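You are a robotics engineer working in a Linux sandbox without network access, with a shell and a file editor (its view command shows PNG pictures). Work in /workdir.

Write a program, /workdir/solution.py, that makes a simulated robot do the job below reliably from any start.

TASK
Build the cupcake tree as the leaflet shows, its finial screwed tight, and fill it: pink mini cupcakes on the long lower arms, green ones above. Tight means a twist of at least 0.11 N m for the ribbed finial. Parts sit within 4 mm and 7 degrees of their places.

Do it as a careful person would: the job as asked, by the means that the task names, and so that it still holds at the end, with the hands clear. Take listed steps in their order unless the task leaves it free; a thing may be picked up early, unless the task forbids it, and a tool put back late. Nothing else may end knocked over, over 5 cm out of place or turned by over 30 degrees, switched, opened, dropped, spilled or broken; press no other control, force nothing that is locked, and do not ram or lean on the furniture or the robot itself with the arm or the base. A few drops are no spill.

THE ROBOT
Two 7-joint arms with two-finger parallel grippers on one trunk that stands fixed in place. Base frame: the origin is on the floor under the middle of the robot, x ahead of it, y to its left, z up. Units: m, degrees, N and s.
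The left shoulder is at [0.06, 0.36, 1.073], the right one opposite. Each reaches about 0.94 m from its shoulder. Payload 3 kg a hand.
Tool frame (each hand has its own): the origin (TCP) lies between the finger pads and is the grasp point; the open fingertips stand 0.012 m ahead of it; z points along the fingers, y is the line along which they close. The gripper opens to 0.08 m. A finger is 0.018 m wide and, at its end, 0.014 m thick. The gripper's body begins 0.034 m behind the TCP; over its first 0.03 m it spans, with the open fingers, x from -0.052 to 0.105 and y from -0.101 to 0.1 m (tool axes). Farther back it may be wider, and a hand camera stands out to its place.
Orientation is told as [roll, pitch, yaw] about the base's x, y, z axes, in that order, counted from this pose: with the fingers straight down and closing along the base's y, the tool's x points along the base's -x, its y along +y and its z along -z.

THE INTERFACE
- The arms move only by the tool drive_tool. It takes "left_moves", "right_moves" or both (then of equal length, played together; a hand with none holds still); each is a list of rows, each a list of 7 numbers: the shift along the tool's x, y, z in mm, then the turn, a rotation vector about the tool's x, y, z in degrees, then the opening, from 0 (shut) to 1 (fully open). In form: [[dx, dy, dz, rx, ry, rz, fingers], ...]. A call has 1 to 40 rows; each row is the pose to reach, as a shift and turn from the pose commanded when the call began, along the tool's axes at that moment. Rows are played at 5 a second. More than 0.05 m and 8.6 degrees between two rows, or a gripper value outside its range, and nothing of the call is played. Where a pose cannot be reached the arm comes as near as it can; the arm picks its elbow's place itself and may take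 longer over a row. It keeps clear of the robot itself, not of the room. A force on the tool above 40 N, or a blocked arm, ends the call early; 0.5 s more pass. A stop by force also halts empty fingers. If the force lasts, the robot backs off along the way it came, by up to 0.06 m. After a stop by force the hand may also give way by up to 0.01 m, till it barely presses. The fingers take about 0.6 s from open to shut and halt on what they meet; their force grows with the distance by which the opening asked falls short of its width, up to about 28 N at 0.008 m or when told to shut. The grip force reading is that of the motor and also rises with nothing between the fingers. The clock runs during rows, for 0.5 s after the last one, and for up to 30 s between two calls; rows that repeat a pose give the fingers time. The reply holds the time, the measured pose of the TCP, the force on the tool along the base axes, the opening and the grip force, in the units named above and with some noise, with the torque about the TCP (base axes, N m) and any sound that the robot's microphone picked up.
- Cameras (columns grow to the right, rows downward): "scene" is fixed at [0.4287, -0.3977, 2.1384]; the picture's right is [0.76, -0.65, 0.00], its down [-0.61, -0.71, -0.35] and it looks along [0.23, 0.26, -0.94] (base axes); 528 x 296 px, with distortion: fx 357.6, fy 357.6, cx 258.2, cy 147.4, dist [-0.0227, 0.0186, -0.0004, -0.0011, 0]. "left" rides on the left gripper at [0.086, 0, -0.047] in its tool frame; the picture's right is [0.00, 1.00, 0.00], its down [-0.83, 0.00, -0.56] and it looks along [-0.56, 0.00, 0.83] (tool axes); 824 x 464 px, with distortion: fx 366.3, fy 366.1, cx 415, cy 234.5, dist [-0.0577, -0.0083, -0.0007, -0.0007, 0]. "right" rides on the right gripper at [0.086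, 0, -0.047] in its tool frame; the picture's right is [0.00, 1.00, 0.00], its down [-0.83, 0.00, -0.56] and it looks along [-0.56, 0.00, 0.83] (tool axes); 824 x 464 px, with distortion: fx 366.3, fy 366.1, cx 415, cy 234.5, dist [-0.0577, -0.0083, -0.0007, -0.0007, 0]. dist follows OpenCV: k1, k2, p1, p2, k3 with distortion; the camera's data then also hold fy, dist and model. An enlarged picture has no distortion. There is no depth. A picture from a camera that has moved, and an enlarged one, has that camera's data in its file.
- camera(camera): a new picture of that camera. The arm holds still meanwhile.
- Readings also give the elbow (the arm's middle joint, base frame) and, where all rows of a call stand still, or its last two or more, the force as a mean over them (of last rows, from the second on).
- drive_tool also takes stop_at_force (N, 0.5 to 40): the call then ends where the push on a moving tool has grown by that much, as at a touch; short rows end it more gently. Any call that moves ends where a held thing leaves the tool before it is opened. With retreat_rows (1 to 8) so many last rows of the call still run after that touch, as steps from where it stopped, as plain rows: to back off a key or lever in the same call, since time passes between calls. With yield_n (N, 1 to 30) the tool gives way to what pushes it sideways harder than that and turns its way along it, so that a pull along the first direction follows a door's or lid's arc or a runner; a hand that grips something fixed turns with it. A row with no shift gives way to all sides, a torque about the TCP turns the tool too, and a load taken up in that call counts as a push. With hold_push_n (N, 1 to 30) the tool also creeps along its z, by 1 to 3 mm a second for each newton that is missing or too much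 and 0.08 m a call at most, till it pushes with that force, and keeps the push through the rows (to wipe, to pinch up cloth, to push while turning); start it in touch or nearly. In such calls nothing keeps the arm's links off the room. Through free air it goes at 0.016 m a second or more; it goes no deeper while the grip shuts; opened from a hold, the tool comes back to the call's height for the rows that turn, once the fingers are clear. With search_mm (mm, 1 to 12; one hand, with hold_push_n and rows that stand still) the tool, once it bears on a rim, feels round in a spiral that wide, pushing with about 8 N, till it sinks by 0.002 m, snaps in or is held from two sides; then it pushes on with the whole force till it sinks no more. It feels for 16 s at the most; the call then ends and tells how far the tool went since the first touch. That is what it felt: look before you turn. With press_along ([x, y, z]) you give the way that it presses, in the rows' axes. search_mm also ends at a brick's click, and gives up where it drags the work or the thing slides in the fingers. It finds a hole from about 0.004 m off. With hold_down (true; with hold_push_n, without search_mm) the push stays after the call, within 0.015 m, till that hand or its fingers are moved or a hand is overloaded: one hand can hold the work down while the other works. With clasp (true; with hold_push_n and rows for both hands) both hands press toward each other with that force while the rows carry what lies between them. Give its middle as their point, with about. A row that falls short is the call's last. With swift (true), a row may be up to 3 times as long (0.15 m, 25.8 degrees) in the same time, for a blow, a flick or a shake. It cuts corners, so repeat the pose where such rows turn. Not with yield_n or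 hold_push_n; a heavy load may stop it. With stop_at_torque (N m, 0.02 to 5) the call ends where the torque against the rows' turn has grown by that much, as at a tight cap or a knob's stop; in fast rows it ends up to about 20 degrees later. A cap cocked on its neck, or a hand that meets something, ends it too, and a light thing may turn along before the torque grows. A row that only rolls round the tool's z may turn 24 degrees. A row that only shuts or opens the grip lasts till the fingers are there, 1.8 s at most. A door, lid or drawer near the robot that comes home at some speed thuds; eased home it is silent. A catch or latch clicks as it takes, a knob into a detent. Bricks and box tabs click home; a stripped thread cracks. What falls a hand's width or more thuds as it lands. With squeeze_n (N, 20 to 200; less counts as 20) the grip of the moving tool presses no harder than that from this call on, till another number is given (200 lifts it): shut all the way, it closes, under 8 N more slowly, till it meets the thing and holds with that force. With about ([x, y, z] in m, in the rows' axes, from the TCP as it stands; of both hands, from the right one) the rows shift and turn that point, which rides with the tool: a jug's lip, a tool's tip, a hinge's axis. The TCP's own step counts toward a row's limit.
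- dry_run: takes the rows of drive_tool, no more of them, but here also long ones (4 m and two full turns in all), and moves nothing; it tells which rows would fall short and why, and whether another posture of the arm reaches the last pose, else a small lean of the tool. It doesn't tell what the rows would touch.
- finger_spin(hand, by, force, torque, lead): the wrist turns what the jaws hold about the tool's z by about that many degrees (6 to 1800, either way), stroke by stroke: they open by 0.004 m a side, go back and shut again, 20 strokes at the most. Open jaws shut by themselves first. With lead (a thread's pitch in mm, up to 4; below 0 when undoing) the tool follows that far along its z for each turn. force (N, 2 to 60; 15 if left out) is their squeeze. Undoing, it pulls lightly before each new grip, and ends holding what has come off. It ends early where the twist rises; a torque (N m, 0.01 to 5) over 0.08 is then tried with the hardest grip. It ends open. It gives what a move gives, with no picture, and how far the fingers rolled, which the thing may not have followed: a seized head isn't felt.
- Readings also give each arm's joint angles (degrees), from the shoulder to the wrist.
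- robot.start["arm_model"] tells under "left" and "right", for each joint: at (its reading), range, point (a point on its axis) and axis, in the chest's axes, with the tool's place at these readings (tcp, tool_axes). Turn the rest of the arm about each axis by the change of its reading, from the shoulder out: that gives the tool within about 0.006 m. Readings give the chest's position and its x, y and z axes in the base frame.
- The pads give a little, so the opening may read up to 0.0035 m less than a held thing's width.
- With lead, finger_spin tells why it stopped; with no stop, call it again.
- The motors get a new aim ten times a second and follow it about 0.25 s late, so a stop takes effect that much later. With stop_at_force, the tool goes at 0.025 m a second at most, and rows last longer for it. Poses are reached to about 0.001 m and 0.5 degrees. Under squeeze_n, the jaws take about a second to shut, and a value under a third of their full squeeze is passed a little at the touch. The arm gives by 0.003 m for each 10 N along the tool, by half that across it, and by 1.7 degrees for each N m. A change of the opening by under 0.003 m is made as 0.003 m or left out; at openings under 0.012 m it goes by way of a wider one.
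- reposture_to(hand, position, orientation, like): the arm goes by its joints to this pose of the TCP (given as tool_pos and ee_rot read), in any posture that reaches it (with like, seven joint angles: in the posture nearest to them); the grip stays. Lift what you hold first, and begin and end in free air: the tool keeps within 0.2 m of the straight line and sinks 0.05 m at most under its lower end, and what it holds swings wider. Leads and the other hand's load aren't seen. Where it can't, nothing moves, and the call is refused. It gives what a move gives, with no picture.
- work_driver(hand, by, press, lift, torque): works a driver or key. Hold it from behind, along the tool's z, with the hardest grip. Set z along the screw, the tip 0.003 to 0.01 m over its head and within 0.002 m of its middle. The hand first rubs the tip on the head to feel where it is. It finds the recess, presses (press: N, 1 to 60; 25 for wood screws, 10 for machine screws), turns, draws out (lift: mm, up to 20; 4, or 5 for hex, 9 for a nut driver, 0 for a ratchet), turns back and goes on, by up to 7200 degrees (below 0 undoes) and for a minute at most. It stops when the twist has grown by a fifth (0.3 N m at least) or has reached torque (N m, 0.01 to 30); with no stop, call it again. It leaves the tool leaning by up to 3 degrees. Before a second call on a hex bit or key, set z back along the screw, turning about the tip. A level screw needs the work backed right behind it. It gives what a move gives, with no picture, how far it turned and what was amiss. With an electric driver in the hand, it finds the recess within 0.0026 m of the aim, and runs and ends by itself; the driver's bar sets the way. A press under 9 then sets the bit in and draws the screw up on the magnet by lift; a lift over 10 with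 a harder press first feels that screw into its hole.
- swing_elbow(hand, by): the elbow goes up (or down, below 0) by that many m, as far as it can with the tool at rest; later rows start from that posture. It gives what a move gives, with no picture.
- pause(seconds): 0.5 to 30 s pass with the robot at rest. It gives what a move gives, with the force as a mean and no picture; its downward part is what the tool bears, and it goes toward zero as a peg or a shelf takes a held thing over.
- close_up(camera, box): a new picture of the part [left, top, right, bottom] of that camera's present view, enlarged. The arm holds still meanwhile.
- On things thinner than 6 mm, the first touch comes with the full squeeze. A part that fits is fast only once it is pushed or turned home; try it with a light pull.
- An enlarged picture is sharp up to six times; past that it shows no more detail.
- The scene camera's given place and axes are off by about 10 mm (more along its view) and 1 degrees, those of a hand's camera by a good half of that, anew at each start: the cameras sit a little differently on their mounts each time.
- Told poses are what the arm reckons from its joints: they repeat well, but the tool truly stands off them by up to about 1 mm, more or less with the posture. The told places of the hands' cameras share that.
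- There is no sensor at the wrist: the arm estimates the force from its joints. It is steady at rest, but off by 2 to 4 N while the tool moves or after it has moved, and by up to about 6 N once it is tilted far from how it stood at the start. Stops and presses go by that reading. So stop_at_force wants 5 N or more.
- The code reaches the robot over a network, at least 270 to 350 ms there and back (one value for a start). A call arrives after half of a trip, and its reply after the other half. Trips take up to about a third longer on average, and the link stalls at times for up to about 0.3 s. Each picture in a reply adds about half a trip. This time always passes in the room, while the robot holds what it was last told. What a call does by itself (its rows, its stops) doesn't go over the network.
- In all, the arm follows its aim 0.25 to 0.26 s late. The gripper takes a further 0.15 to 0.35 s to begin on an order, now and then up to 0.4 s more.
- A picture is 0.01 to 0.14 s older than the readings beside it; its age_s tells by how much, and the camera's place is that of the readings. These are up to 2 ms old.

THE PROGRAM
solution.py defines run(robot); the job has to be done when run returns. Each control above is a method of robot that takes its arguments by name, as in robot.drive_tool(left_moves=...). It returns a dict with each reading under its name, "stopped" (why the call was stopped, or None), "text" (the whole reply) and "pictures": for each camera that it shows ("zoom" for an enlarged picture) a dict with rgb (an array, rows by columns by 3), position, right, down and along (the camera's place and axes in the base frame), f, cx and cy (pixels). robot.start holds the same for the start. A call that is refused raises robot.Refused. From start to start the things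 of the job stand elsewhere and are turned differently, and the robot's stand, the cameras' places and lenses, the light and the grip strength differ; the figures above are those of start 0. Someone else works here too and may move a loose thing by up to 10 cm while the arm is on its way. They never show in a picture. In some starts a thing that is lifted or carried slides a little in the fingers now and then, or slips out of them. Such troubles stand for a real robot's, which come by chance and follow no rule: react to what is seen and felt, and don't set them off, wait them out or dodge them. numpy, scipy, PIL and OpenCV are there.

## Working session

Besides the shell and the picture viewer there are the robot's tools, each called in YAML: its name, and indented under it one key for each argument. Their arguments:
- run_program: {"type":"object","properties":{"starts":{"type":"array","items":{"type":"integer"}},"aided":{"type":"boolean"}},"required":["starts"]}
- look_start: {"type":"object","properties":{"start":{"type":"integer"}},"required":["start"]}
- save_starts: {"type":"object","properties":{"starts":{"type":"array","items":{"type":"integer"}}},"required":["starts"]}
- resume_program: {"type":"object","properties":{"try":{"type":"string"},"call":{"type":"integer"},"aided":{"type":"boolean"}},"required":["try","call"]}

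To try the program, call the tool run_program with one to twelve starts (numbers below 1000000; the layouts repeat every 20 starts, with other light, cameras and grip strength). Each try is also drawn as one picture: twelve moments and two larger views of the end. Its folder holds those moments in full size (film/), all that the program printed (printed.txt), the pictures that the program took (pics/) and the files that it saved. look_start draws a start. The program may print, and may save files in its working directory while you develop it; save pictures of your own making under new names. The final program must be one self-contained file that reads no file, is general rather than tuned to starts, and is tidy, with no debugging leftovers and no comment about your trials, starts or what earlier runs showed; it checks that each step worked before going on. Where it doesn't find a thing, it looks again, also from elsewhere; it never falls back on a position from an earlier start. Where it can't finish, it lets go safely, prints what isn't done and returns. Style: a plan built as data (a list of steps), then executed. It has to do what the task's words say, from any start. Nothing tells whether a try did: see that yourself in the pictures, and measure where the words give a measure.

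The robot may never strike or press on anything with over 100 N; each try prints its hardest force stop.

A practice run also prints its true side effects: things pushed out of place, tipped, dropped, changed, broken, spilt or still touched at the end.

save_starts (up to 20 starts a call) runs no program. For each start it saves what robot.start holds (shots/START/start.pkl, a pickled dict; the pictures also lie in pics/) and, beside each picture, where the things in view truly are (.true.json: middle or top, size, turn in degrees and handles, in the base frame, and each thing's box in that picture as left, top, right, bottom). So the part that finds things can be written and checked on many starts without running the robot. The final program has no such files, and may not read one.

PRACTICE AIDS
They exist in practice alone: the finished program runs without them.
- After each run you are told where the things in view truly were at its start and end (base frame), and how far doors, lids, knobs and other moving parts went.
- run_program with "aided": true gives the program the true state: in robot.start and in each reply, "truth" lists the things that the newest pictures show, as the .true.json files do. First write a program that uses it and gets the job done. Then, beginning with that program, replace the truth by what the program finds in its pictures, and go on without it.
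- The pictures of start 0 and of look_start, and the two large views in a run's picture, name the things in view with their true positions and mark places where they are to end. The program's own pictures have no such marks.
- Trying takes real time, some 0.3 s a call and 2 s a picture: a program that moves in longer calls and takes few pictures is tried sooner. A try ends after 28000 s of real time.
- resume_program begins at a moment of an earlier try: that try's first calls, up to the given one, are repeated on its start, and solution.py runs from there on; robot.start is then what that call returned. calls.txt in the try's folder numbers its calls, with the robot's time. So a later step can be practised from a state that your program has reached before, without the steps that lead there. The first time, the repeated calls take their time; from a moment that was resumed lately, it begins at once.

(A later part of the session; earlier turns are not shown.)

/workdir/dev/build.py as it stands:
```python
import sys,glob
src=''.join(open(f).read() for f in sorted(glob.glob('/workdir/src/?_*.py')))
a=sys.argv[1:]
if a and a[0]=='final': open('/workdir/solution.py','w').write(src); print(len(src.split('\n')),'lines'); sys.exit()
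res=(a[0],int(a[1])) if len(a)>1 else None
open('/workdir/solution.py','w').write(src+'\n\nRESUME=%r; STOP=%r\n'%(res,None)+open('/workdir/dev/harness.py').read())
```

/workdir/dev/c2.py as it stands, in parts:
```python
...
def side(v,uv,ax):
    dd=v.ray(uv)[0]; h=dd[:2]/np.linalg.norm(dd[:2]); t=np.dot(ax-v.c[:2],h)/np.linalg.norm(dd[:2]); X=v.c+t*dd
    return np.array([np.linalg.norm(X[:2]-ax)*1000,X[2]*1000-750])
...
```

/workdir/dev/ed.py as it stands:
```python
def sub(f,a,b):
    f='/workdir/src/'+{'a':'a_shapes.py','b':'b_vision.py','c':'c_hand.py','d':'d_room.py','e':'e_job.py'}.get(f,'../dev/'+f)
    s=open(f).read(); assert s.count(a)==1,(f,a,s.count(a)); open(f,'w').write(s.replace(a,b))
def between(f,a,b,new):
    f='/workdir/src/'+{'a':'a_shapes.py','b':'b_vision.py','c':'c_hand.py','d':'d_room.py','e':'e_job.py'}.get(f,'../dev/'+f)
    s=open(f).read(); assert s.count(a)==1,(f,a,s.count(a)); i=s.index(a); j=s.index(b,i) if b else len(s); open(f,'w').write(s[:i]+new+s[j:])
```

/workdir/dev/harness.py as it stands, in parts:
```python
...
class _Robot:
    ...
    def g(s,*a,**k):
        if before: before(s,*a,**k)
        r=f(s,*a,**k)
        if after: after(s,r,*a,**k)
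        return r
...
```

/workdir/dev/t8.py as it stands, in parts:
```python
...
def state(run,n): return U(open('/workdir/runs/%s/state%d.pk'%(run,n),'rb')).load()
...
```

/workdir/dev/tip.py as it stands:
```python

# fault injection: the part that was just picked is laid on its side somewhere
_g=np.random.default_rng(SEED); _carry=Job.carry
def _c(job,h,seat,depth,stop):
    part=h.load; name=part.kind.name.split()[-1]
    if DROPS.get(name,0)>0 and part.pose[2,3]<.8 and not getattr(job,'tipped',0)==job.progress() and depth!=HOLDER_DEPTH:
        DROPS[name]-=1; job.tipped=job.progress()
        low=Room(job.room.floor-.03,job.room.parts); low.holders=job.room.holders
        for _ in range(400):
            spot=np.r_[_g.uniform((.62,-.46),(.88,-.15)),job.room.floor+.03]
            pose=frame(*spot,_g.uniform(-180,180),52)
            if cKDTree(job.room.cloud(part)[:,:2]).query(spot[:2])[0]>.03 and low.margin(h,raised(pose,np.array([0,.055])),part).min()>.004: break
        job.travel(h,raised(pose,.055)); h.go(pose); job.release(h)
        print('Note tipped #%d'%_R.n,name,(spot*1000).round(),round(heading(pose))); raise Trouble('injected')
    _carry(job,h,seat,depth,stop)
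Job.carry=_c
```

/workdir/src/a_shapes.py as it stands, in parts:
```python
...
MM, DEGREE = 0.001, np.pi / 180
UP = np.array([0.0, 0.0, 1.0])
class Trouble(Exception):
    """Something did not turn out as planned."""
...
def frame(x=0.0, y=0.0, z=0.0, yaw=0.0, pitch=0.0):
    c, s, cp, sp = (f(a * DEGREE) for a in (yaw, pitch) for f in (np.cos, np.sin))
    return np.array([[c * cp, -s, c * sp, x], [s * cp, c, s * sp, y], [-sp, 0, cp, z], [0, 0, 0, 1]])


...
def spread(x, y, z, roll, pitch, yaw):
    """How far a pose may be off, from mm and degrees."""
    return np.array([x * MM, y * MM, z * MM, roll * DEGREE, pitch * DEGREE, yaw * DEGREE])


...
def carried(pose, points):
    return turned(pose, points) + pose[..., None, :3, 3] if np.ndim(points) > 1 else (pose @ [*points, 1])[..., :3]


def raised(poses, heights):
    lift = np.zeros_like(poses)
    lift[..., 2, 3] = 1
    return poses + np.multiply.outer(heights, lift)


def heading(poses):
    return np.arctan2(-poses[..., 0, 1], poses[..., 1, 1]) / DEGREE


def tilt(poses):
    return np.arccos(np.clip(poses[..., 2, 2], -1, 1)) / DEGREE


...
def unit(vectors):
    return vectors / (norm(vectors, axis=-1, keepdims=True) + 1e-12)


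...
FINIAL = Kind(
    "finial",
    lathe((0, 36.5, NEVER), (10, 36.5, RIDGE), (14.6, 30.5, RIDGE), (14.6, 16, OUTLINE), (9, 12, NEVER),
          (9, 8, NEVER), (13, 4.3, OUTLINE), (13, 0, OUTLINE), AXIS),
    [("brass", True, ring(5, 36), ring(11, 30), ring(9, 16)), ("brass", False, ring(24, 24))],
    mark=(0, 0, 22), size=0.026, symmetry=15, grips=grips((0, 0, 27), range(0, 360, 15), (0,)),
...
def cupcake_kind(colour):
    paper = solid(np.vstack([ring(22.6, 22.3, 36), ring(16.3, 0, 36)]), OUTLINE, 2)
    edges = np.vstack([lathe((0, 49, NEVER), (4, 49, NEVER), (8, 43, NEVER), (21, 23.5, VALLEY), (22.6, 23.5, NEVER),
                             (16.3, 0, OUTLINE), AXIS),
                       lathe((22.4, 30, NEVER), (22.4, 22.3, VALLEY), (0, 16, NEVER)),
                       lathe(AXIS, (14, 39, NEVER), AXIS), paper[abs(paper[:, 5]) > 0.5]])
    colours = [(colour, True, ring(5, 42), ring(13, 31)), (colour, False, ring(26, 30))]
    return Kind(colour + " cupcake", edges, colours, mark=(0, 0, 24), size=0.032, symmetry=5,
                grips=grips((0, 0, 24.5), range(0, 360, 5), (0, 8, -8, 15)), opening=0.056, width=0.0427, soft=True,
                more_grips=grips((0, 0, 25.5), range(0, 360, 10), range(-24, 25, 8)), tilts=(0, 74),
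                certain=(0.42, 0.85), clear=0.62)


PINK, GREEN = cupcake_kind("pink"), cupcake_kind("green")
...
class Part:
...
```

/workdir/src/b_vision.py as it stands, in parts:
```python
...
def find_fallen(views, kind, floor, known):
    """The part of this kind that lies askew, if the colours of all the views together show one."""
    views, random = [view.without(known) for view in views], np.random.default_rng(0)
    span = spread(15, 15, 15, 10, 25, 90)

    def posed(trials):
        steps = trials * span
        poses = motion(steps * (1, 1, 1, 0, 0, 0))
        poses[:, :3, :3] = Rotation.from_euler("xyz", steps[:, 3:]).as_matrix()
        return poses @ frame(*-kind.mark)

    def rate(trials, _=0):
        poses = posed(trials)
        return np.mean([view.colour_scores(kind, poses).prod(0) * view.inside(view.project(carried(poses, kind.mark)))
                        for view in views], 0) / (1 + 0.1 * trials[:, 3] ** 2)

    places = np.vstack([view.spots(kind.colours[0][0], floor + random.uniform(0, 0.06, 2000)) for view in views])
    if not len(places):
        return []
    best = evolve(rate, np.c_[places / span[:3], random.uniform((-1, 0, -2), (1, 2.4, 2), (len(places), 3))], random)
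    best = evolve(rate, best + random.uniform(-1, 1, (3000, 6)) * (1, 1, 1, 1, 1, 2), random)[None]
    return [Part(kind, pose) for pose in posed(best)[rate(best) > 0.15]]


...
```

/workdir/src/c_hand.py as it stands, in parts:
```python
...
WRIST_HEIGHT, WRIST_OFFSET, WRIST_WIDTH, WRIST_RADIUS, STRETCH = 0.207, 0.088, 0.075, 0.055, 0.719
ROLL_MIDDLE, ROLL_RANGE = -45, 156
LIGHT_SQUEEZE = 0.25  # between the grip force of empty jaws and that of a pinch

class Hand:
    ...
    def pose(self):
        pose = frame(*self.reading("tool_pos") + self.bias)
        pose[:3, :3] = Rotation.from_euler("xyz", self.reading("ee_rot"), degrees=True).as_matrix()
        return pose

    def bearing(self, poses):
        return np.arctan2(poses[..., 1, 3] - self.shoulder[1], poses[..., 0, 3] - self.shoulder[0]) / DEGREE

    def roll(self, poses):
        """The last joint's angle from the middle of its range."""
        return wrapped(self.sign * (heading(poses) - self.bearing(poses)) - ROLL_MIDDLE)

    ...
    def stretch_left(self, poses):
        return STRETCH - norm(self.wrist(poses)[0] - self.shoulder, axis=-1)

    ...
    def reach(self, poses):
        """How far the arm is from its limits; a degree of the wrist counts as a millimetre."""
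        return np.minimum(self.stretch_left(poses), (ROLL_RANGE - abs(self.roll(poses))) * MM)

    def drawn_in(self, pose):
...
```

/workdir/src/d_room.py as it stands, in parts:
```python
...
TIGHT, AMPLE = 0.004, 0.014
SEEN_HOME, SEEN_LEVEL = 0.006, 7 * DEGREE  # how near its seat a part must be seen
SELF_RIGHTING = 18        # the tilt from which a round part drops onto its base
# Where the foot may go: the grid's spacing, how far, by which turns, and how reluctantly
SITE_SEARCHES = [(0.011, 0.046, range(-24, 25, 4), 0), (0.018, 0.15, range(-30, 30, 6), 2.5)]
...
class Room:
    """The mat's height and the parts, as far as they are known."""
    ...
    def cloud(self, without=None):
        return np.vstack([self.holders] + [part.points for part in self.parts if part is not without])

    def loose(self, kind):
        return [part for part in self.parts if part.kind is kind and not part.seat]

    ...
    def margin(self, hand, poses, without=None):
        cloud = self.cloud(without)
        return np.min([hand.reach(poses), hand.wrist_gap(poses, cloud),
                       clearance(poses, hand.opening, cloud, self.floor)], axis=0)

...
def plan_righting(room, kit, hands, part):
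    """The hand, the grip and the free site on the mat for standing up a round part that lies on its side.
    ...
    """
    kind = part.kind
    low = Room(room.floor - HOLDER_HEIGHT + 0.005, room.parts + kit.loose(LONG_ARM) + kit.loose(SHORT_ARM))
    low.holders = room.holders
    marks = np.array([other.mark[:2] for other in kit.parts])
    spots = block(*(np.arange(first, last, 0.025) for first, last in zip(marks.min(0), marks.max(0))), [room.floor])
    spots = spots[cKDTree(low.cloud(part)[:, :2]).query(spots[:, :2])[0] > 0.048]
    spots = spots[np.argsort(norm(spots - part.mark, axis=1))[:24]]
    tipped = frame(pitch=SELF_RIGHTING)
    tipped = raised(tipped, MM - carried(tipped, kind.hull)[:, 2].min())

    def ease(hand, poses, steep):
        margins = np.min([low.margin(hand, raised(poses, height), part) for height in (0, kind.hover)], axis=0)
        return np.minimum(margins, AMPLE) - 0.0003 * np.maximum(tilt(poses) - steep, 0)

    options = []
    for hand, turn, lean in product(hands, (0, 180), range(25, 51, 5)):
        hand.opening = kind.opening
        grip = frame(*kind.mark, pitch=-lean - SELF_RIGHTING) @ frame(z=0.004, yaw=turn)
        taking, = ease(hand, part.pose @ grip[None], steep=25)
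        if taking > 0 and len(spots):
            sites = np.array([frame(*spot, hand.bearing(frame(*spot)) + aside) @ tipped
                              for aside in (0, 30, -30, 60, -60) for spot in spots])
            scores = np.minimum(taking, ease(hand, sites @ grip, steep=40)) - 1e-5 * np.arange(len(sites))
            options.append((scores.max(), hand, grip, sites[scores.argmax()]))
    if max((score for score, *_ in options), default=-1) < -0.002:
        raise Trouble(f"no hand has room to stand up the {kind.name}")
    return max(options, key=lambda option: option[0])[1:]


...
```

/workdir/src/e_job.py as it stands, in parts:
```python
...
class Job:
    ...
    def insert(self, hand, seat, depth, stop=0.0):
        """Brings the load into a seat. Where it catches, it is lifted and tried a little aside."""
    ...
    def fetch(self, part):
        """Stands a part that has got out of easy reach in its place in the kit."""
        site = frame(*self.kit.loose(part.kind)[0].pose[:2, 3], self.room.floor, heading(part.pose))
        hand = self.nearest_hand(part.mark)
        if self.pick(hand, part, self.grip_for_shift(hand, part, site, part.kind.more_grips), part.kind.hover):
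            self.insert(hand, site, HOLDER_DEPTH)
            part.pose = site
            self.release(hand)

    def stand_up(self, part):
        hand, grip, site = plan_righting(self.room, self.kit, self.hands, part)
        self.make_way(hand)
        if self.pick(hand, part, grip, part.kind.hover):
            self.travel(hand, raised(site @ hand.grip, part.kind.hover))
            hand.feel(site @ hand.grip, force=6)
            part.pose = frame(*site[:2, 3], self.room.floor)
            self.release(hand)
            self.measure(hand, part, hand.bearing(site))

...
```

View /workdir/runs/034_start17/film.png

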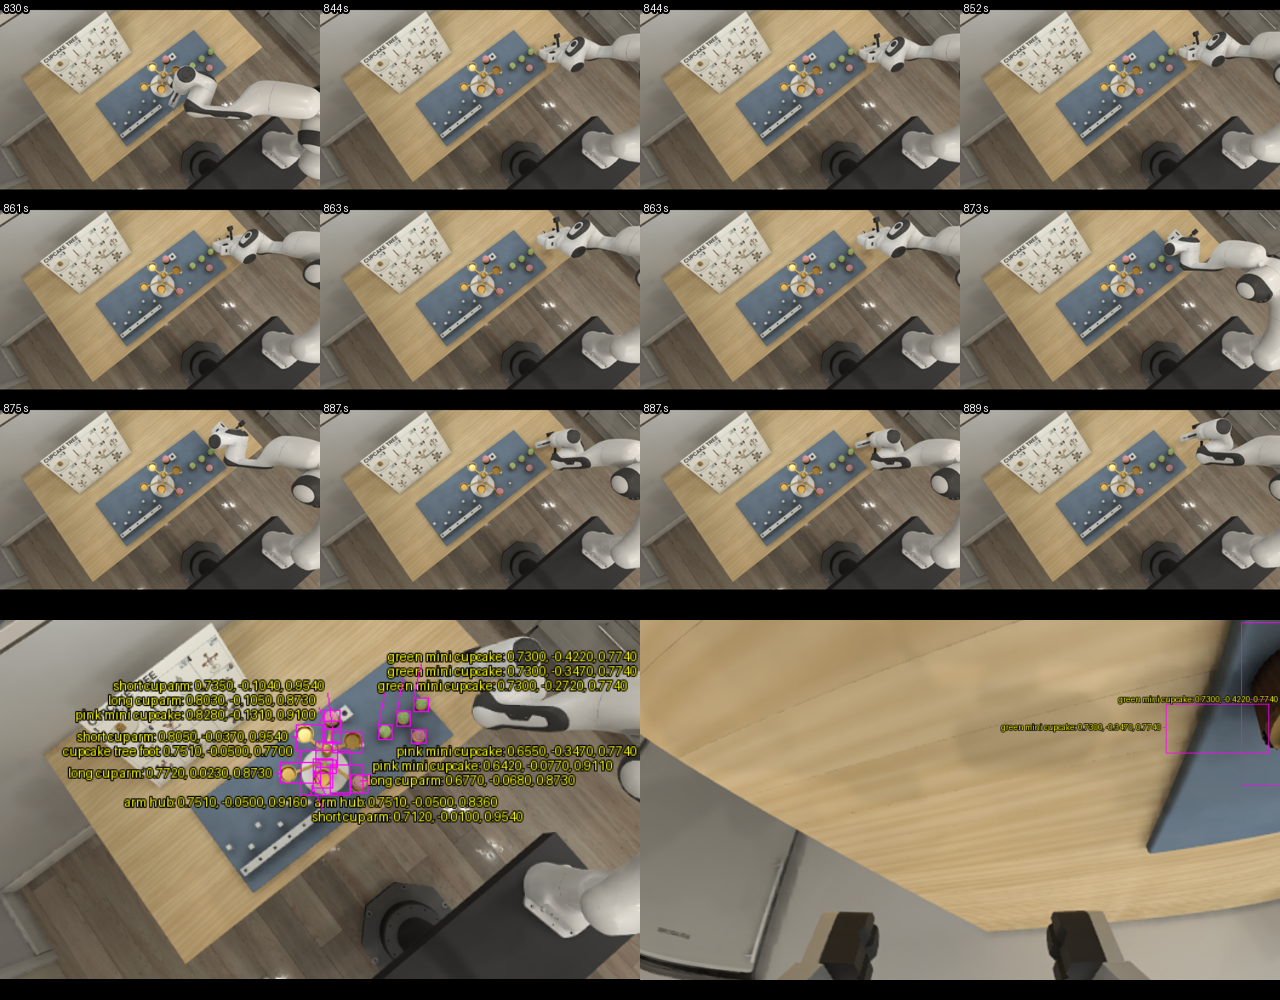

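```bash
cd /workdir; cat > /tmp/e3.py <<'EOF'
import sys; sys.path.insert(0,'/workdir/dev')
from ed import *
sub('a','tilts=(0, 74),','tilts=(0, 74, 107),')
sub('c','ROLL_MIDDLE, ROLL_RANGE = -45, 156\n','ROLL_MIDDLE, ROLL_RANGE, INWARD_LEAN = -45, 156, 38\n')
sub('c','''        return np.minimum(self.stretch_left(poses), (ROLL_RANGE - abs(self.roll(poses))) * MM)
''','''        inward = unit((self.shoulder - poses[..., :3, 3]) * (1, 1, 0))
        lean = np.arcsin((inward * poses[..., :3, 2]).sum(-1)) / DEGREE
        angle_left = np.minimum(ROLL_RANGE - abs(self.roll(poses)), INWARD_LEAN - lean)
        return np.minimum(self.stretch_left(poses), angle_left * MM)
''')
sub('b','''    span = spread(15, 15, 15, 10, 25, 90)

    def posed(trials):
        steps = trials * span
''','''    span, pitches = spread(15, 15, 15, 10, 25, 90), [pitch * DEGREE for pitch in kind.tilts if pitch]

    def posed(trials):
        steps = trials * span
        steps[:, 4] = np.clip(steps[:, 4], min(pitches), max(pitches))
''')
sub('d','SELF_RIGHTING = 18        # the tilt from which a round part drops onto its base\n','SELF_RIGHTING = (14, 26)  # tilts from which a round part drops onto its base\n')
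between('d','    tipped = frame(pitch=SELF_RIGHTING)','    if max((score for','''
    def ease(hand, poses, steep):
        margins = np.min([low.margin(hand, raised(poses, height), part) for height in (0, kind.hover)], axis=0)
        return np.minimum(margins, AMPLE) - 0.0003 * np.maximum(tilt(poses) - steep, 0)

    options = []
    for hand, turn, lean, tipped in product(hands, (0, 180), range(26, 51, 6), SELF_RIGHTING):
        hand.opening = kind.opening
        grip = frame(*kind.mark, pitch=-lean - tipped) @ frame(z=0.004, yaw=turn)
        taking, = ease(hand, part.pose @ grip[None], steep=25)
        if taking > -0.002 and len(spots):
            height = MM - carried(frame(pitch=tipped), kind.hull)[:, 2].min()
            sites = np.array([frame(*spot + height * UP, hand.bearing(frame(*spot)) + aside, tipped)
                              for aside in (60, -60, 90, -90, 30, -30) for spot in spots])
            scores = np.minimum(taking, ease(hand, sites @ grip, steep=40)) - 1e-5 * np.arange(len(sites))
            options.append((scores.max() - 0.0001 * tipped, hand, grip, sites[scores.argmax()]))
''')
sub('d','default=-1) < -0.002:','default=-1) < -0.005:')
EOF
python3 /tmp/e3.py; cat > dev/t24.py <<'EOF'
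from t8 import *
job=state('032_start17',461); g=np.random.default_rng(0)
for kind,t,z in((GREEN,74,.0215),(GREEN,107,.020),(FINIAL,88,.0146)):
    out=[]; t0=time.time()
    for i in range(14):
        room=Room(job.room.floor,job.room.parts); room.holders=job.room.holders; room.parts.remove(room.loose(GREEN)[0])
        while 1:
            spot=g.uniform((.61,-.5),(.88,-.1)); part=Part(kind,frame(*spot,.75+z,g.uniform(-180,180),t)@frame(*-kind.mark))
            if cKDTree(room.cloud()).query(part.points)[0].min()>.006: break
        room.parts.append(part)
        try:
            h,grip,site=plan_righting(room,job.kit,job.hands,part); out.append('%s %.0f/%.0f/%.0f%s'%(h.side[0],tilt(part.pose@grip),tilt(site@grip),tilt(site),'A' if abs(heading(grip))>90 else 'B'))
        except Trouble: out.append('-- %s h%.0f'%(spot.round(2),heading(part.pose)))
    print(kind.name,t,'%.1fs'%((time.time()-t0)/14),out)
EOF
cd dev; python3 t24.py
```

```text
green cupcake 74 0.5s ['r 4/44/26A', '-- [ 0.61 -0.17] h149', 'r 10/50/14A', '-- [ 0.66 -0.15] h15', 'r 22/38/14A', 'r 16/32/26B', 'r 22/38/14A', 'r 4/44/26A', 'r 22/38/14A', 'r 22/38/14A', 'r 22/38/14A', '-- [ 0.85 -0.41] h44', '-- [ 0.67 -0.15] h-159', 'r 4/44/26A']
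green cupcake 107 0.2s ['-- [ 0.77 -0.38] h62', '-- [ 0.66 -0.12] h-49', '-- [ 0.64 -0.25] h154', '-- [ 0.72 -0.25] h178', '-- [ 0.87 -0.32] h93', '-- [ 0.74 -0.29] h103', '-- [ 0.86 -0.45] h82', '-- [ 0.86 -0.11] h-175', '-- [ 0.84 -0.11] h165', '-- [ 0.65 -0.11] h140', 'r 49/32/26B', '-- [ 0.83 -0.13] h-84', '-- [ 0.76 -0.32] h155', '-- [ 0.62 -0.21] h41']
finial 88 0.6s ['r 18/44/26A', 'r 18/44/26A', 'r 24/50/14A', 'r 18/44/26A', 'r 12/50/26A', 'r 18/44/26A', 'r 18/44/26A', 'r 18/44/26A', '-- [ 0.72 -0.17] h46', '-- [ 0.87 -0.35] h19', 'r 24/50/14A', 'r 18/44/26A', 'r 18/44/26A', 'r 36/26/26B']
```

```bash
cd /workdir; cat > /tmp/e4.py <<'EOF'
import sys; sys.path.insert(0,'/workdir/dev')
from ed import *
sub('d','SELF_RIGHTING = (14, 26)  # tilts from which a round part drops onto its base\n','RIGHTING_TILTS = (14, 26, 70)  # from the first two a round part drops onto its base; the last is a halfway stop\n')
sub('d','range(26, 51, 6), SELF_RIGHTING):','range(-10, 51, 6), RIGHTING_TILTS):')
sub('d','default=-1) < -0.005:','default=-1) < -0.009:')
sub('d','scores.max() - 0.0001 * tipped','scores.max() - 0.00012 * tipped')
sub('e','''            part.pose = frame(*site[:2, 3], self.room.floor)
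''','''            part.pose = site
            if not part.lies:
                part.pose = frame(*site[:2, 3], self.room.floor)
''')
sub('t24.py',"""        try:
            h,grip,site=plan_righting(room,job.kit,job.hands,part); out.append('%s %.0f/%.0f/%.0f%s'%(h.side[0],tilt(part.pose@grip),tilt(site@grip),tilt(site),'A' if abs(heading(grip))>90 else 'B'))
        except Trouble: out.append('-- %s h%.0f'%(spot.round(2),heading(part.pose)))""","""        o=''
        try:
          for _ in range(4):
            h,grip,site=plan_righting(room,job.kit,job.hands,part); o+='%s %.0f/%.0f/%.0f '%(h.side[0],tilt(part.pose@grip),tilt(site@grip),tilt(site))
            if tilt(site)<40: break
            part.pose=frame(*carried(site,kind.mark)[:2],.75+(.0215 if kind is GREEN else z),heading(site),kind.tilts[1])@frame(*-kind.mark)
        except Trouble: o+='-- %s h%.0f'%(spot.round(2),heading(part.pose))
        out.append(o)""")
EOF
python3 /tmp/e4.py; cd dev; python3 t24.py
```

```text
green cupcake 74 1.9s ['r 4/44/26 ', 'r 46/50/70 r 22/26/26 ', 'r 10/50/14 ', '-- [ 0.66 -0.15] h15', 'r 22/38/14 ', 'r 14/10/70 r 8/4/70 r 8/4/70 r 8/4/70 ', 'r 22/38/14 ', 'r 4/44/26 ', 'r 22/38/14 ', 'r 22/38/14 ', 'r 22/38/14 ', 'r 4/8/70 r 2/2/70 r 2/2/70 r 2/2/70 ', '-- [ 0.67 -0.15] h-159', 'r 4/44/26 ']
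green cupcake 107 2.0s ['r 23/14/70 r 22/26/26 ', '-- [ 0.66 -0.12] h-49', 'r 23/14/70 r 8/4/70 r 8/4/70 r 8/4/70 ', 'r 23/14/70 r 2/2/70 r 2/2/70 r 2/2/70 ', '-- [ 0.87 -0.32] h93', 'r 17/20/70 r 2/2/70 r 4/8/70 r 4/8/70 ', '-- [ 0.86 -0.45] h82', '-- [ 0.86 -0.11] h-175', '-- [ 0.84 -0.11] h165', '-- [ 0.65 -0.11] h140', 'r 17/20/70 r 4/44/26 ', '-- [ 0.83 -0.13] h-84', 'r 7/44/70 r 2/50/26 ', 'r 11/26/70 r 8/4/70 r 8/4/70 r 8/4/70 ']
finial 88 2.3s ['r 18/44/26 ', 'r 18/44/26 ', 'r 24/50/14 ', 'r 18/44/26 ', 'r 14/32/70 r 26/44/70 r 26/44/70 r 26/44/70 ', 'r 18/44/26 ', 'r 10/8/70 r 10/8/70 r 4/14/70 r 4/14/70 ', 'r 18/44/26 ', 'r 8/26/70 r 4/14/70 r 4/14/70 r 4/14/70 ', 'r 8/26/70 r 4/14/70 r 2/20/70 r 2/20/70 ', 'r 24/50/14 ', 'r 18/44/26 ', 'r 18/44/26 ', 'r 36/26/26 ']
```

```bash
cd /workdir; cat > /tmp/e5.py <<'EOF'
import sys; sys.path.insert(0,'/workdir/dev')
from ed import *
between('d','    spots = spots[cKDTree(low.cloud(part)','def choose_site','''    openness = cKDTree(low.cloud(part)[:, :2]).query(spots[:, :2])[0]
    order = np.argsort(0.15 * norm(spots - part.mark, axis=1) + 0.2 * spots[:, 0] - np.minimum(openness, 0.11))
    spots = spots[order[openness[order] > 0.048][:24]]

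    def ease(hand, poses, steep):
        margins = np.min([low.margin(hand, raised(poses, height), part) for height in (0, kind.hover)], axis=0)
        return np.minimum(margins, AMPLE) - 0.0002 * np.maximum(tilt(poses) - steep, 0)

    for tipped in RIGHTING_TILTS if len(spots) else []:
        options, height = [], MM - carried(frame(pitch=tipped), kind.hull)[:, 2].min()
        for hand, turn, lean in product(hands, (0, 180), range(-10, 51, 6)):
            hand.opening = kind.opening
            grip = frame(*kind.mark, pitch=-lean - tipped) @ frame(z=0.004, yaw=turn)
            taking, = ease(hand, part.pose @ grip[None], steep=25)
            if taking > 0:
                sites = np.array([frame(*spot + height * UP, hand.bearing(frame(*spot)) + aside, tipped)
                                  for spot in spots for aside in (60, -60, 90, -90, 120, -120, 30, -30, 0)])
                scores = np.minimum(taking, ease(hand, sites @ grip, steep=40)) - 1e-5 * np.arange(len(sites))
                options.append((scores.max(), hand, grip, sites[scores.argmax()]))
        if any(score > 0 for score, *_ in options):
            return max(options, key=lambda option: option[0])[1:]
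    raise Trouble(f"no hand has room to stand up the {kind.name}")


''')
EOF
python3 /tmp/e5.py; cd dev; python3 t24.py
```

```text
green cupcake 74 0.6s ['r 10/50/14 ', 'r 46/50/70 r 34/26/14 ', 'r 10/50/14 ', '-- [ 0.66 -0.15] h15', 'r 22/38/14 ', 'r 16/32/26 ', 'r 22/38/14 ', 'r 10/50/14 ', 'r 22/38/14 ', 'r 22/38/14 ', 'r 22/38/14 ', 'r 4/8/70 r 22/26/26 ', '-- [ 0.67 -0.15] h-159', 'r 10/50/14 ']
green cupcake 107 1.2s ['r 23/14/70 r 22/26/26 ', '-- [ 0.66 -0.12] h-49', 'r 23/14/70 r 22/26/26 ', 'r 23/14/70 r 22/26/26 ', '-- [ 0.87 -0.32] h93', 'r 17/20/70 r 22/26/26 ', '-- [ 0.86 -0.45] h82', '-- [ 0.86 -0.11] h-175', '-- [ 0.84 -0.11] h165', '-- [ 0.65 -0.11] h140', 'r 49/32/26 ', '-- [ 0.83 -0.13] h-84', 'r 7/44/70 r 16/44/14 ', 'r 11/26/70 r 22/26/26 ']
finial 88 1.0s ['r 24/50/14 ', 'r 24/50/14 ', 'r 24/50/14 ', 'r 24/50/14 ', 'r 12/50/26 ', 'r 24/50/14 ', 'r 24/50/14 ', 'r 24/50/14 ', 'r 8/26/70 r 22/4/70 r 22/4/70 r 22/4/70 ', 'r 8/26/70 r 4/14/70 r 16/2/70 r 22/4/70 ', 'r 24/50/14 ', 'r 24/50/14 ', 'r 24/50/14 ', 'r 24/50/14 ']
```

```bash
cd /workdir; sed -i 's/_g.uniform((.62,-.46),(.88,-.15))/_g.uniform((.62,-.46),(.84,-.2))/' dev/tip.py; python3 dev/build.py 024_start17 342; (echo "SEED=2; DROPS={'cupcake':4}"; cat dev/tip.py) >> solution.py
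```

```text
(no output)
```

resume_program:
  try: "024_start17"
  call: 342
  aided: true

```text
start 17: the program ran to its end; ended at 1627 s after 363 calls; force stops 0; side effects: none; picture: runs/035_start17/film.png
truly, at the start (base frame, m): cupcake tree foot middle [0.795, -0.05, 0.77], turned -60.0 degrees; six-sided post middle [0.855, -0.21, 0.858], turned -90.0 degrees; arm hub middle [0.655, -0.19, 0.79], turned -90.0 degrees; long cup arm middle [0.71, 0.322, 0.778], turned 0.0 degrees; pink mini cupcake middle [0.655, -0.272, 0.774], turned -90.0 degrees; long cup arm middle [0.71, 0.214, 0.778], turned 0.0 degrees; pink mini cupcake middle [0.655, -0.347, 0.774], turned -90.0 degrees; long cup arm middle [0.71, 0.106, 0.778], turned 0.0 degrees; pink mini cupcake middle [0.655, -0.422, 0.774], turned -90.0 degrees; arm hub middle [0.743, -0.19, 0.79], turned -90.0 degrees; short cup arm middle [0.69, 0.268, 0.778], turned 0.0 degrees; green mini cupcake middle [0.73, -0.272, 0.774], turned -90.0 degrees; short cup arm middle [0.69, 0.16, 0.778], turned 0.0 degrees; green mini cupcake middle [0.73, -0.347, 0.774], turned -90.0 degrees; short cup arm middle [0.69, 0.052, 0.778], turned 0.0 degrees; green mini cupcake middle [0.73, -0.422, 0.774], turned -90.0 degrees
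truly, at the end (base frame, m): cupcake tree foot middle [0.751, -0.05, 0.77], turned -45.0 degrees; six-sided post middle [0.751, -0.05, 0.866], turned -106.0 degrees; arm hub middle [0.751, -0.05, 0.836], turned -47.0 degrees; long cup arm middle [0.677, -0.068, 0.873], turned -167.0 degrees; pink mini cupcake middle [0.828, -0.131, 0.91], turned -82.0 degrees; long cup arm middle [0.772, 0.023, 0.873], turned 73.0 degrees; pink mini cupcake middle [0.643, -0.076, 0.911], turned 26.0 degrees; long cup arm middle [0.803, -0.105, 0.873], turned -47.0 degrees; pink mini cupcake middle [0.783, 0.057, 0.911], turned -165.0 degrees; arm hub middle [0.751, -0.05, 0.916], turned -106.0 degrees; short cup arm middle [0.712, -0.01, 0.954], turned 134.0 degrees; green mini cupcake middle [0.73, -0.272, 0.774], turned -90.0 degrees; short cup arm middle [0.735, -0.104, 0.954], turned -106.0 degrees; green mini cupcake middle [0.735, -0.346, 0.774], turned -91.0 degrees; short cup arm middle [0.805, -0.037, 0.954], turned 13.0 degrees; green mini cupcake middle [0.67, -0.484, 0.76], turned 11.0 degrees
Note tipped #378 cupcake [ 678. -382.  780.] 113
Setback: injected
Note stand_up #402 pink cupcake [ 670. -360.  772.] tilt 106 heading 112
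Setback: a pink cupcake is not where it should be
Note stand_up #432 pink cupcake [ 670. -360.  772.] tilt 107 heading 112
Setback: a pink cupcake is not where it should be
Note stand_up #462 pink cupcake [ 669. -360.  772.] tilt 106 heading 111
Setback: a pink cupcake is not where it should be
Note stand_up #492 pink cupcake [ 670. -360.  772.] tilt 106 heading 112
Note stood #511 [ 660. -386.  770.] tilt 74
Note stand_up #511 pink cupcake [ 660. -386.  770.] tilt 74 heading -65
Note stood #527 [ 653. -347.  774.] tilt 0
Note tipped #568 cupcake [ 661. -446.  780.] -81
Setback: injected
Setback: a green cupcake is not to be found
Setback: a green cupcake is not to be found
Setback: a green cupcake is not to be found
Setback: a green cupcake is not to be found
Not done: green cupcakes
calls 705 time 1626.7 cpu 197 wall 1229
```

```bash
cd /workdir; awk '/tipped #378/,/stood #527/' runs/035_start17/log.txt | cut -c1-170 | grep -v "truth new\|survey" | head -70; awk '/tipped #568/,0' runs/035_start17/log.txt | cut -c1-170 | head -24
```

```text
Note tipped #378 cupcake [ 678. -382.  780.] 113
Setback: injected
  #397 pink cupcake e0.47 c0.03 moved [ 5.4  2.3  0.1  0.3  0.  -0.2] err [-190.8    51.46   -0.59] yaw -0.0 (true tilt 1) BAD
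  #399 pink cupcake e0.39 c0.03 moved [ 3.6  3.8 -0.2  0.2 -0.1 -0.4] err [-188.73   50.38   -0.92] yaw -0.2 (true tilt 1) BAD
  find_fallen [(array([ 671., -355.,  766.]), np.float64(74.0))]
  #401 pink cupcake e0.84 c1.00 moved [-6.6  3.7 -2.3 11.  32.7 -3.8] err [-2.34  1.84  1.37] yaw 1.8 (true tilt 107) 
  #402 pink cupcake e0.83 c1.00 moved [-0.3 -0.1  0.3 -0.   0.1 -0.2] err [-2.35  2.19  1.57] yaw 1.9 (true tilt 107) 
== pink cupcakes call 400 t 947
Note stand_up #402 pink cupcake [ 670. -360.  772.] tilt 106 heading 112
  pick right pink cupcake [ 677.87 -381.62  778.47] yaw 112 lean -84
  #404 pink cupcake e0.68 c0.03 moved [ 1.9 -1.4 -1.5 -0.3  0.2 -1.3] err [-0.23  0.89  0.25] yaw -2.4 (true tilt 107) BAD
  #406 pink cupcake e0.63 c0.03 moved [ 2.2 -1.2 -1.3 -0.5 -0.  -0.5] err [-0.44  0.99 -0.07] yaw 2.5 (true tilt 107) BAD
  #408 pink cupcake e0.62 c0.03 moved [ 2.4 -1.3 -1.1 -0.3 -0.3 -1.1] err [-0.38  1.11 -0.33] yaw 2.5 (true tilt 107) BAD
Setback: a pink cupcake is not where it should be
  #427 pink cupcake e0.45 c0.03 moved [ 5.5  2.   0.2  0.  -0.2 -0.8] err [-191.01   51.68   -0.57] yaw -0.6 (true tilt 1) BAD
  #429 pink cupcake e0.40 c0.03 moved [ 3.5  4.2  0.   0.3  0.1 -0.1] err [-188.57   50.     -0.69] yaw 0.1 (true tilt 1) BAD
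  find_fallen [(array([ 671., -355.,  766.]), np.float64(74.0))]
  #431 pink cupcake e0.83 c1.00 moved [-6.4  4.  -2.3 10.3 32.9 -4.1] err [-2.25  1.9   1.48] yaw 1.8 (true tilt 107) 
  #432 pink cupcake e0.79 c1.00 moved [-0.1  0.1 -0.  -0.   0.  -0.2] err [-2.39  1.87  1.62] yaw 1.9 (true tilt 107) 
== pink cupcakes call 430 t 1017
Note stand_up #432 pink cupcake [ 670. -360.  772.] tilt 107 heading 112
  pick right pink cupcake [ 677.81 -381.93  778.55] yaw 112 lean -84
  #434 pink cupcake e0.74 c0.11 moved [ 1.7 -1.6 -1.4 -0.1  0.   0.5] err [-0.11  0.78  0.53] yaw 1.9 (true tilt 107) BAD
  #436 pink cupcake e0.61 c0.03 moved [ 2.2 -1.4 -1.  -0.5 -0.1 -0.3] err [-0.4   0.93 -0.12] yaw 2.5 (true tilt 107) BAD
  #438 pink cupcake e0.60 c0.03 moved [ 2.1 -1.5 -1.  -0.3 -0.2 -1.3] err [-0.25  1.01 -0.  ] yaw 2.5 (true tilt 107) BAD
Setback: a pink cupcake is not where it should be
  #457 pink cupcake e0.36 c0.03 moved [ 5.8  1.4 -0.5 -0.1  0.2 -0.4] err [-191.39   52.22   -1.23] yaw -0.2 (true tilt 1) BAD
  #459 pink cupcake e0.39 c0.03 moved [ 3.5  3.9 -0.2  0.1 -0.1 -0.1] err [-188.59   50.3    -0.87] yaw 0.1 (true tilt 1) BAD
  find_fallen [(array([ 670., -355.,  765.]), np.float64(74.0))]
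  #461 pink cupcake e0.84 c1.00 moved [-7.6  2.8 -2.6  7.1 32.4 -1.8] err [-2.55  1.83  1.57] yaw 1.2 (true tilt 107) 
  #462 pink cupcake e0.86 c1.00 moved [ 0.   0.   0.  -0.  -0.   0.1] err [-2.61  1.84  1.55] yaw 1.3 (true tilt 107) 
== pink cupcakes call 460 t 1087
Note stand_up #462 pink cupcake [ 669. -360.  772.] tilt 106 heading 111
  pick right pink cupcake [ 677.66 -381.97  778.35] yaw 111 lean -84
  #464 pink cupcake e0.62 c0.07 moved [ 2.1 -2.  -1.4  0.   0.1 -0.1] err [ 0.01  0.78 -0.05] yaw 1.2 (true tilt 107) BAD
  #466 pink cupcake e0.60 c0.03 moved [ 2.2 -1.9 -1.  -0.4 -0.1 -1.7] err [-0.2   1.08 -0.21] yaw 2.1 (true tilt 107) BAD
  #468 pink cupcake e0.58 c0.03 moved [ 1.8 -1.8 -1.1 -0.2 -0.1  0.6] err [-0.38  1.06  0.21] yaw 1.3 (true tilt 107) BAD
Setback: a pink cupcake is not where it should be
  #487 pink cupcake e0.51 c0.03 moved [ 7.2  0.9 -0.4 -0.1 -0.  -0.3] err [-192.87   52.4    -1.17] yaw -0.1 (true tilt 1) BAD
  #489 pink cupcake e0.40 c0.03 moved [ 3.4  4.2 -0.1  0.3 -0.  -0. ] err [-188.46   50.06   -0.76] yaw 0.2 (true tilt 1) BAD
  find_fallen [(array([ 671., -355.,  766.]), np.float64(74.0))]
  #491 pink cupcake e0.84 c1.00 moved [-7.   4.  -2.1 11.6 32.8 -4.7] err [-2.34  1.97  1.66] yaw 2.1 (true tilt 107) 
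  #492 pink cupcake e0.79 c1.00 moved [-0.   0.1 -0.   0.1 -0.  -0.2] err [-2.4   1.94  1.66] yaw 2.1 (true tilt 107) 
== pink cupcakes call 490 t 1157
Note stand_up #492 pink cupcake [ 670. -360.  772.] tilt 106 heading 112
  pick right pink cupcake [ 677.81 -381.88  778.51] yaw 112 lean -84
  #494 pink cupcake e0.42 c0.68 moved [ -0.6  -0.4   1.4  -1.5 -13.7   9.4] err [-2.64  3.53  1.98] yaw 2.0 (true tilt 107) 
  #500 feel 6 N False off [0.2  0.07 0.66] F [-0.6 -0.9  0.5] J7 -83 model -112
  #502 pinch 55.9>45.5:46.0(0.1) 46.0>43.7:43.2(0.4)
  holds w 0.0432 f 0.4 J [-21.  34.  24. 111. -35.  43. -86.]
  #506 feel 6 N False off [-0.28 -0.4   0.45] F [-0.2 -0.8  1.7] J7 71 model 58
  #510 pink cupcake e0.74 c0.96 moved [ 1.3 -0.5 -7.5  3.5  3.9 -2.6] err [ 0.22  1.06 -1.53] yaw -0.2 (true tilt 74) 
  #511 pink cupcake e0.69 c0.96 moved [-0.1 -0.1  0.1  0.  -0.1 -0.4] err [ 0.19  1.   -1.46] yaw -0.4 (true tilt 74) 
Note stood #511 [ 660. -386.  770.] tilt 74
== pink cupcakes call 509 t 1201
Note stand_up #511 pink cupcake [ 660. -386.  770.] tilt 74 heading -65
  pick right pink cupcake [ 650.27 -364.87  763.77] yaw 115 lean 58
  #513 pink cupcake e0.76 c1.00 moved [-0.9 -0.8  0.4 -0.1  0.1 -0. ] err [-0.48  0.55 -0.49] yaw -0.3 (true tilt 74) 
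  #517 feel 6 N False off [-0.33 -0.06 -0.18] F [-1.3  0.9  3. ] J7 -110 model -117
  #519 drive_tool F [-1.2, 0.9, 2.8] w 0.0423 stopped in row 1 (right hand): the held thing left the tool; the commanded pose is now the measured one
  #519 pinch 56.1>45.5:45.3(0.1) 45.3>43.0:42.3(0.7)S
  holds w 0.0423 f 1.4 J [ -41.   41.   39.  108.  -16.   50. -111.]
  #523 feel 6 N False off [0.05 0.04 0.46] F [-0.4  0.8  3.5] J7 44 model 91
  #527 pink cupcake e0.78 c1.00 moved [ 0.5 -0.3  0.3  0.   0.3  0.6] err [-0.65  0.25  0.33] yaw -2.4 (true tilt 0) 
Note stood #527 [ 653. -347.  774.] tilt 0
Note tipped #568 cupcake [ 661. -446.  780.] -81
Setback: injected
  #570 truth new: [('green mini cupcake', [0.67, -0.484, 0.76], 11.0, 130)]
  survey floor 0.7497 16 [('gre', 731, -274, 749, 2), ('gre', 734, -345, 750, 2)]
  #587 green cupcake e0.28 c0.03 moved [ 2.3 -5.   0.4  0.2 -0.1  0. ] err [ 94.06 235.4  216.62] yaw -0.4 (true tilt 0) BAD
  #589 green cupcake e0.25 c0.03 moved [-1.3  2.7 -0.2  0.2  0.  -0. ] err [ 88.55 241.93 216.07] yaw -0.4 (true tilt 0) BAD
  #592 green cupcake e0.40 c0.03 moved [ 6.5  0.9 -0.5 -0.4  0.4 -0.2] err [-34.32 277.1  216.23] yaw -0.9 (true tilt 0) BAD
  #594 green cupcake e0.30 c0.03 moved [ 4.7  3.2 -0.1 -0.2  0.4  0.9] err [-34.68 274.17 216.66] yaw 0.1 (true tilt 0) BAD
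  #597 green cupcake e0.26 c0.03 moved [ 1.9 -5.1 -0.1  0.3  0.1 -0. ] err [ -3.02 152.28 216.36] yaw -0.0 (true tilt 0) BAD
  #599 green cupcake e0.40 c0.03 moved [ 4.9 -3.8 -0.4 -0.1  0.   0.1] err [ -2.54 149.09 215.97] yaw 0.1 (true tilt 0) BAD
  find_fallen [(array([997.,  46., 877.]), np.float64(74.0))]
  #602 green cupcake e0.29 c0.03 moved [-2.3  1.2  0.5 -0.  -0.1  0.2] err [266.87 319.04 104.95] yaw -0.4 (true tilt 0) BAD
  #604 green cupcake e0.32 c0.03 moved [ 1.3  3.  -0.3  0.1  0.2  0.2] err [266.68 320.85 101.33] yaw -0.6 (true tilt 0) BAD
Setback: a green cupcake is not to be found
  survey floor 0.7497 16 [('gre', 731, -274, 749, 2), ('gre', 734, -345, 750, 2)]
  #623 green cupcake e0.28 c0.03 moved [ 2.1 -4.9  0.3  0.1 -0.1  0. ] err [ 93.79 235.42 216.48] yaw -0.4 (true tilt 0) BAD
  #625 green cupcake e0.25 c0.03 moved [-1.3  3.2 -0.2  0.   0.  -0.1] err [ 88.39 242.48 216.04] yaw -0.5 (true tilt 0) BAD
  #628 green cupcake e0.39 c0.03 moved [ 5.5 -0.5 -0.2 -0.2  0.   0.2] err [-32.6  277.39 216.53] yaw -0.5 (true tilt 0) BAD
  #630 green cupcake e0.41 c0.03 moved [ 3.1  3.6 -0.2 -0.1  0.4  0.5] err [-33.88 272.81 216.6 ] yaw -0.3 (true tilt 0) BAD
  #633 green cupcake e0.35 c0.03 moved [ 2.1 -4.8 -0.1  0.3  0.2 -0.1] err [ -2.77 152.   216.36] yaw -0.1 (true tilt 0) BAD
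  #635 green cupcake e0.38 c0.03 moved [ 2.6 -2.7 -0.2 -0.1 -0.2 -0. ] err [ -0.92 150.99 216.21] yaw -0.0 (true tilt 0) BAD
  find_fallen [(array([1062.,   99.,  782.]), np.float64(74.0))]
  #638 green cupcake e0.07 c0.31 moved [-1.7 -1.5  0.6 -0.2  0.1  0. ] err [330.79 369.86  10.17] yaw 0.4 (true tilt 0) BAD
Setback: a green cupcake is not to be found
```

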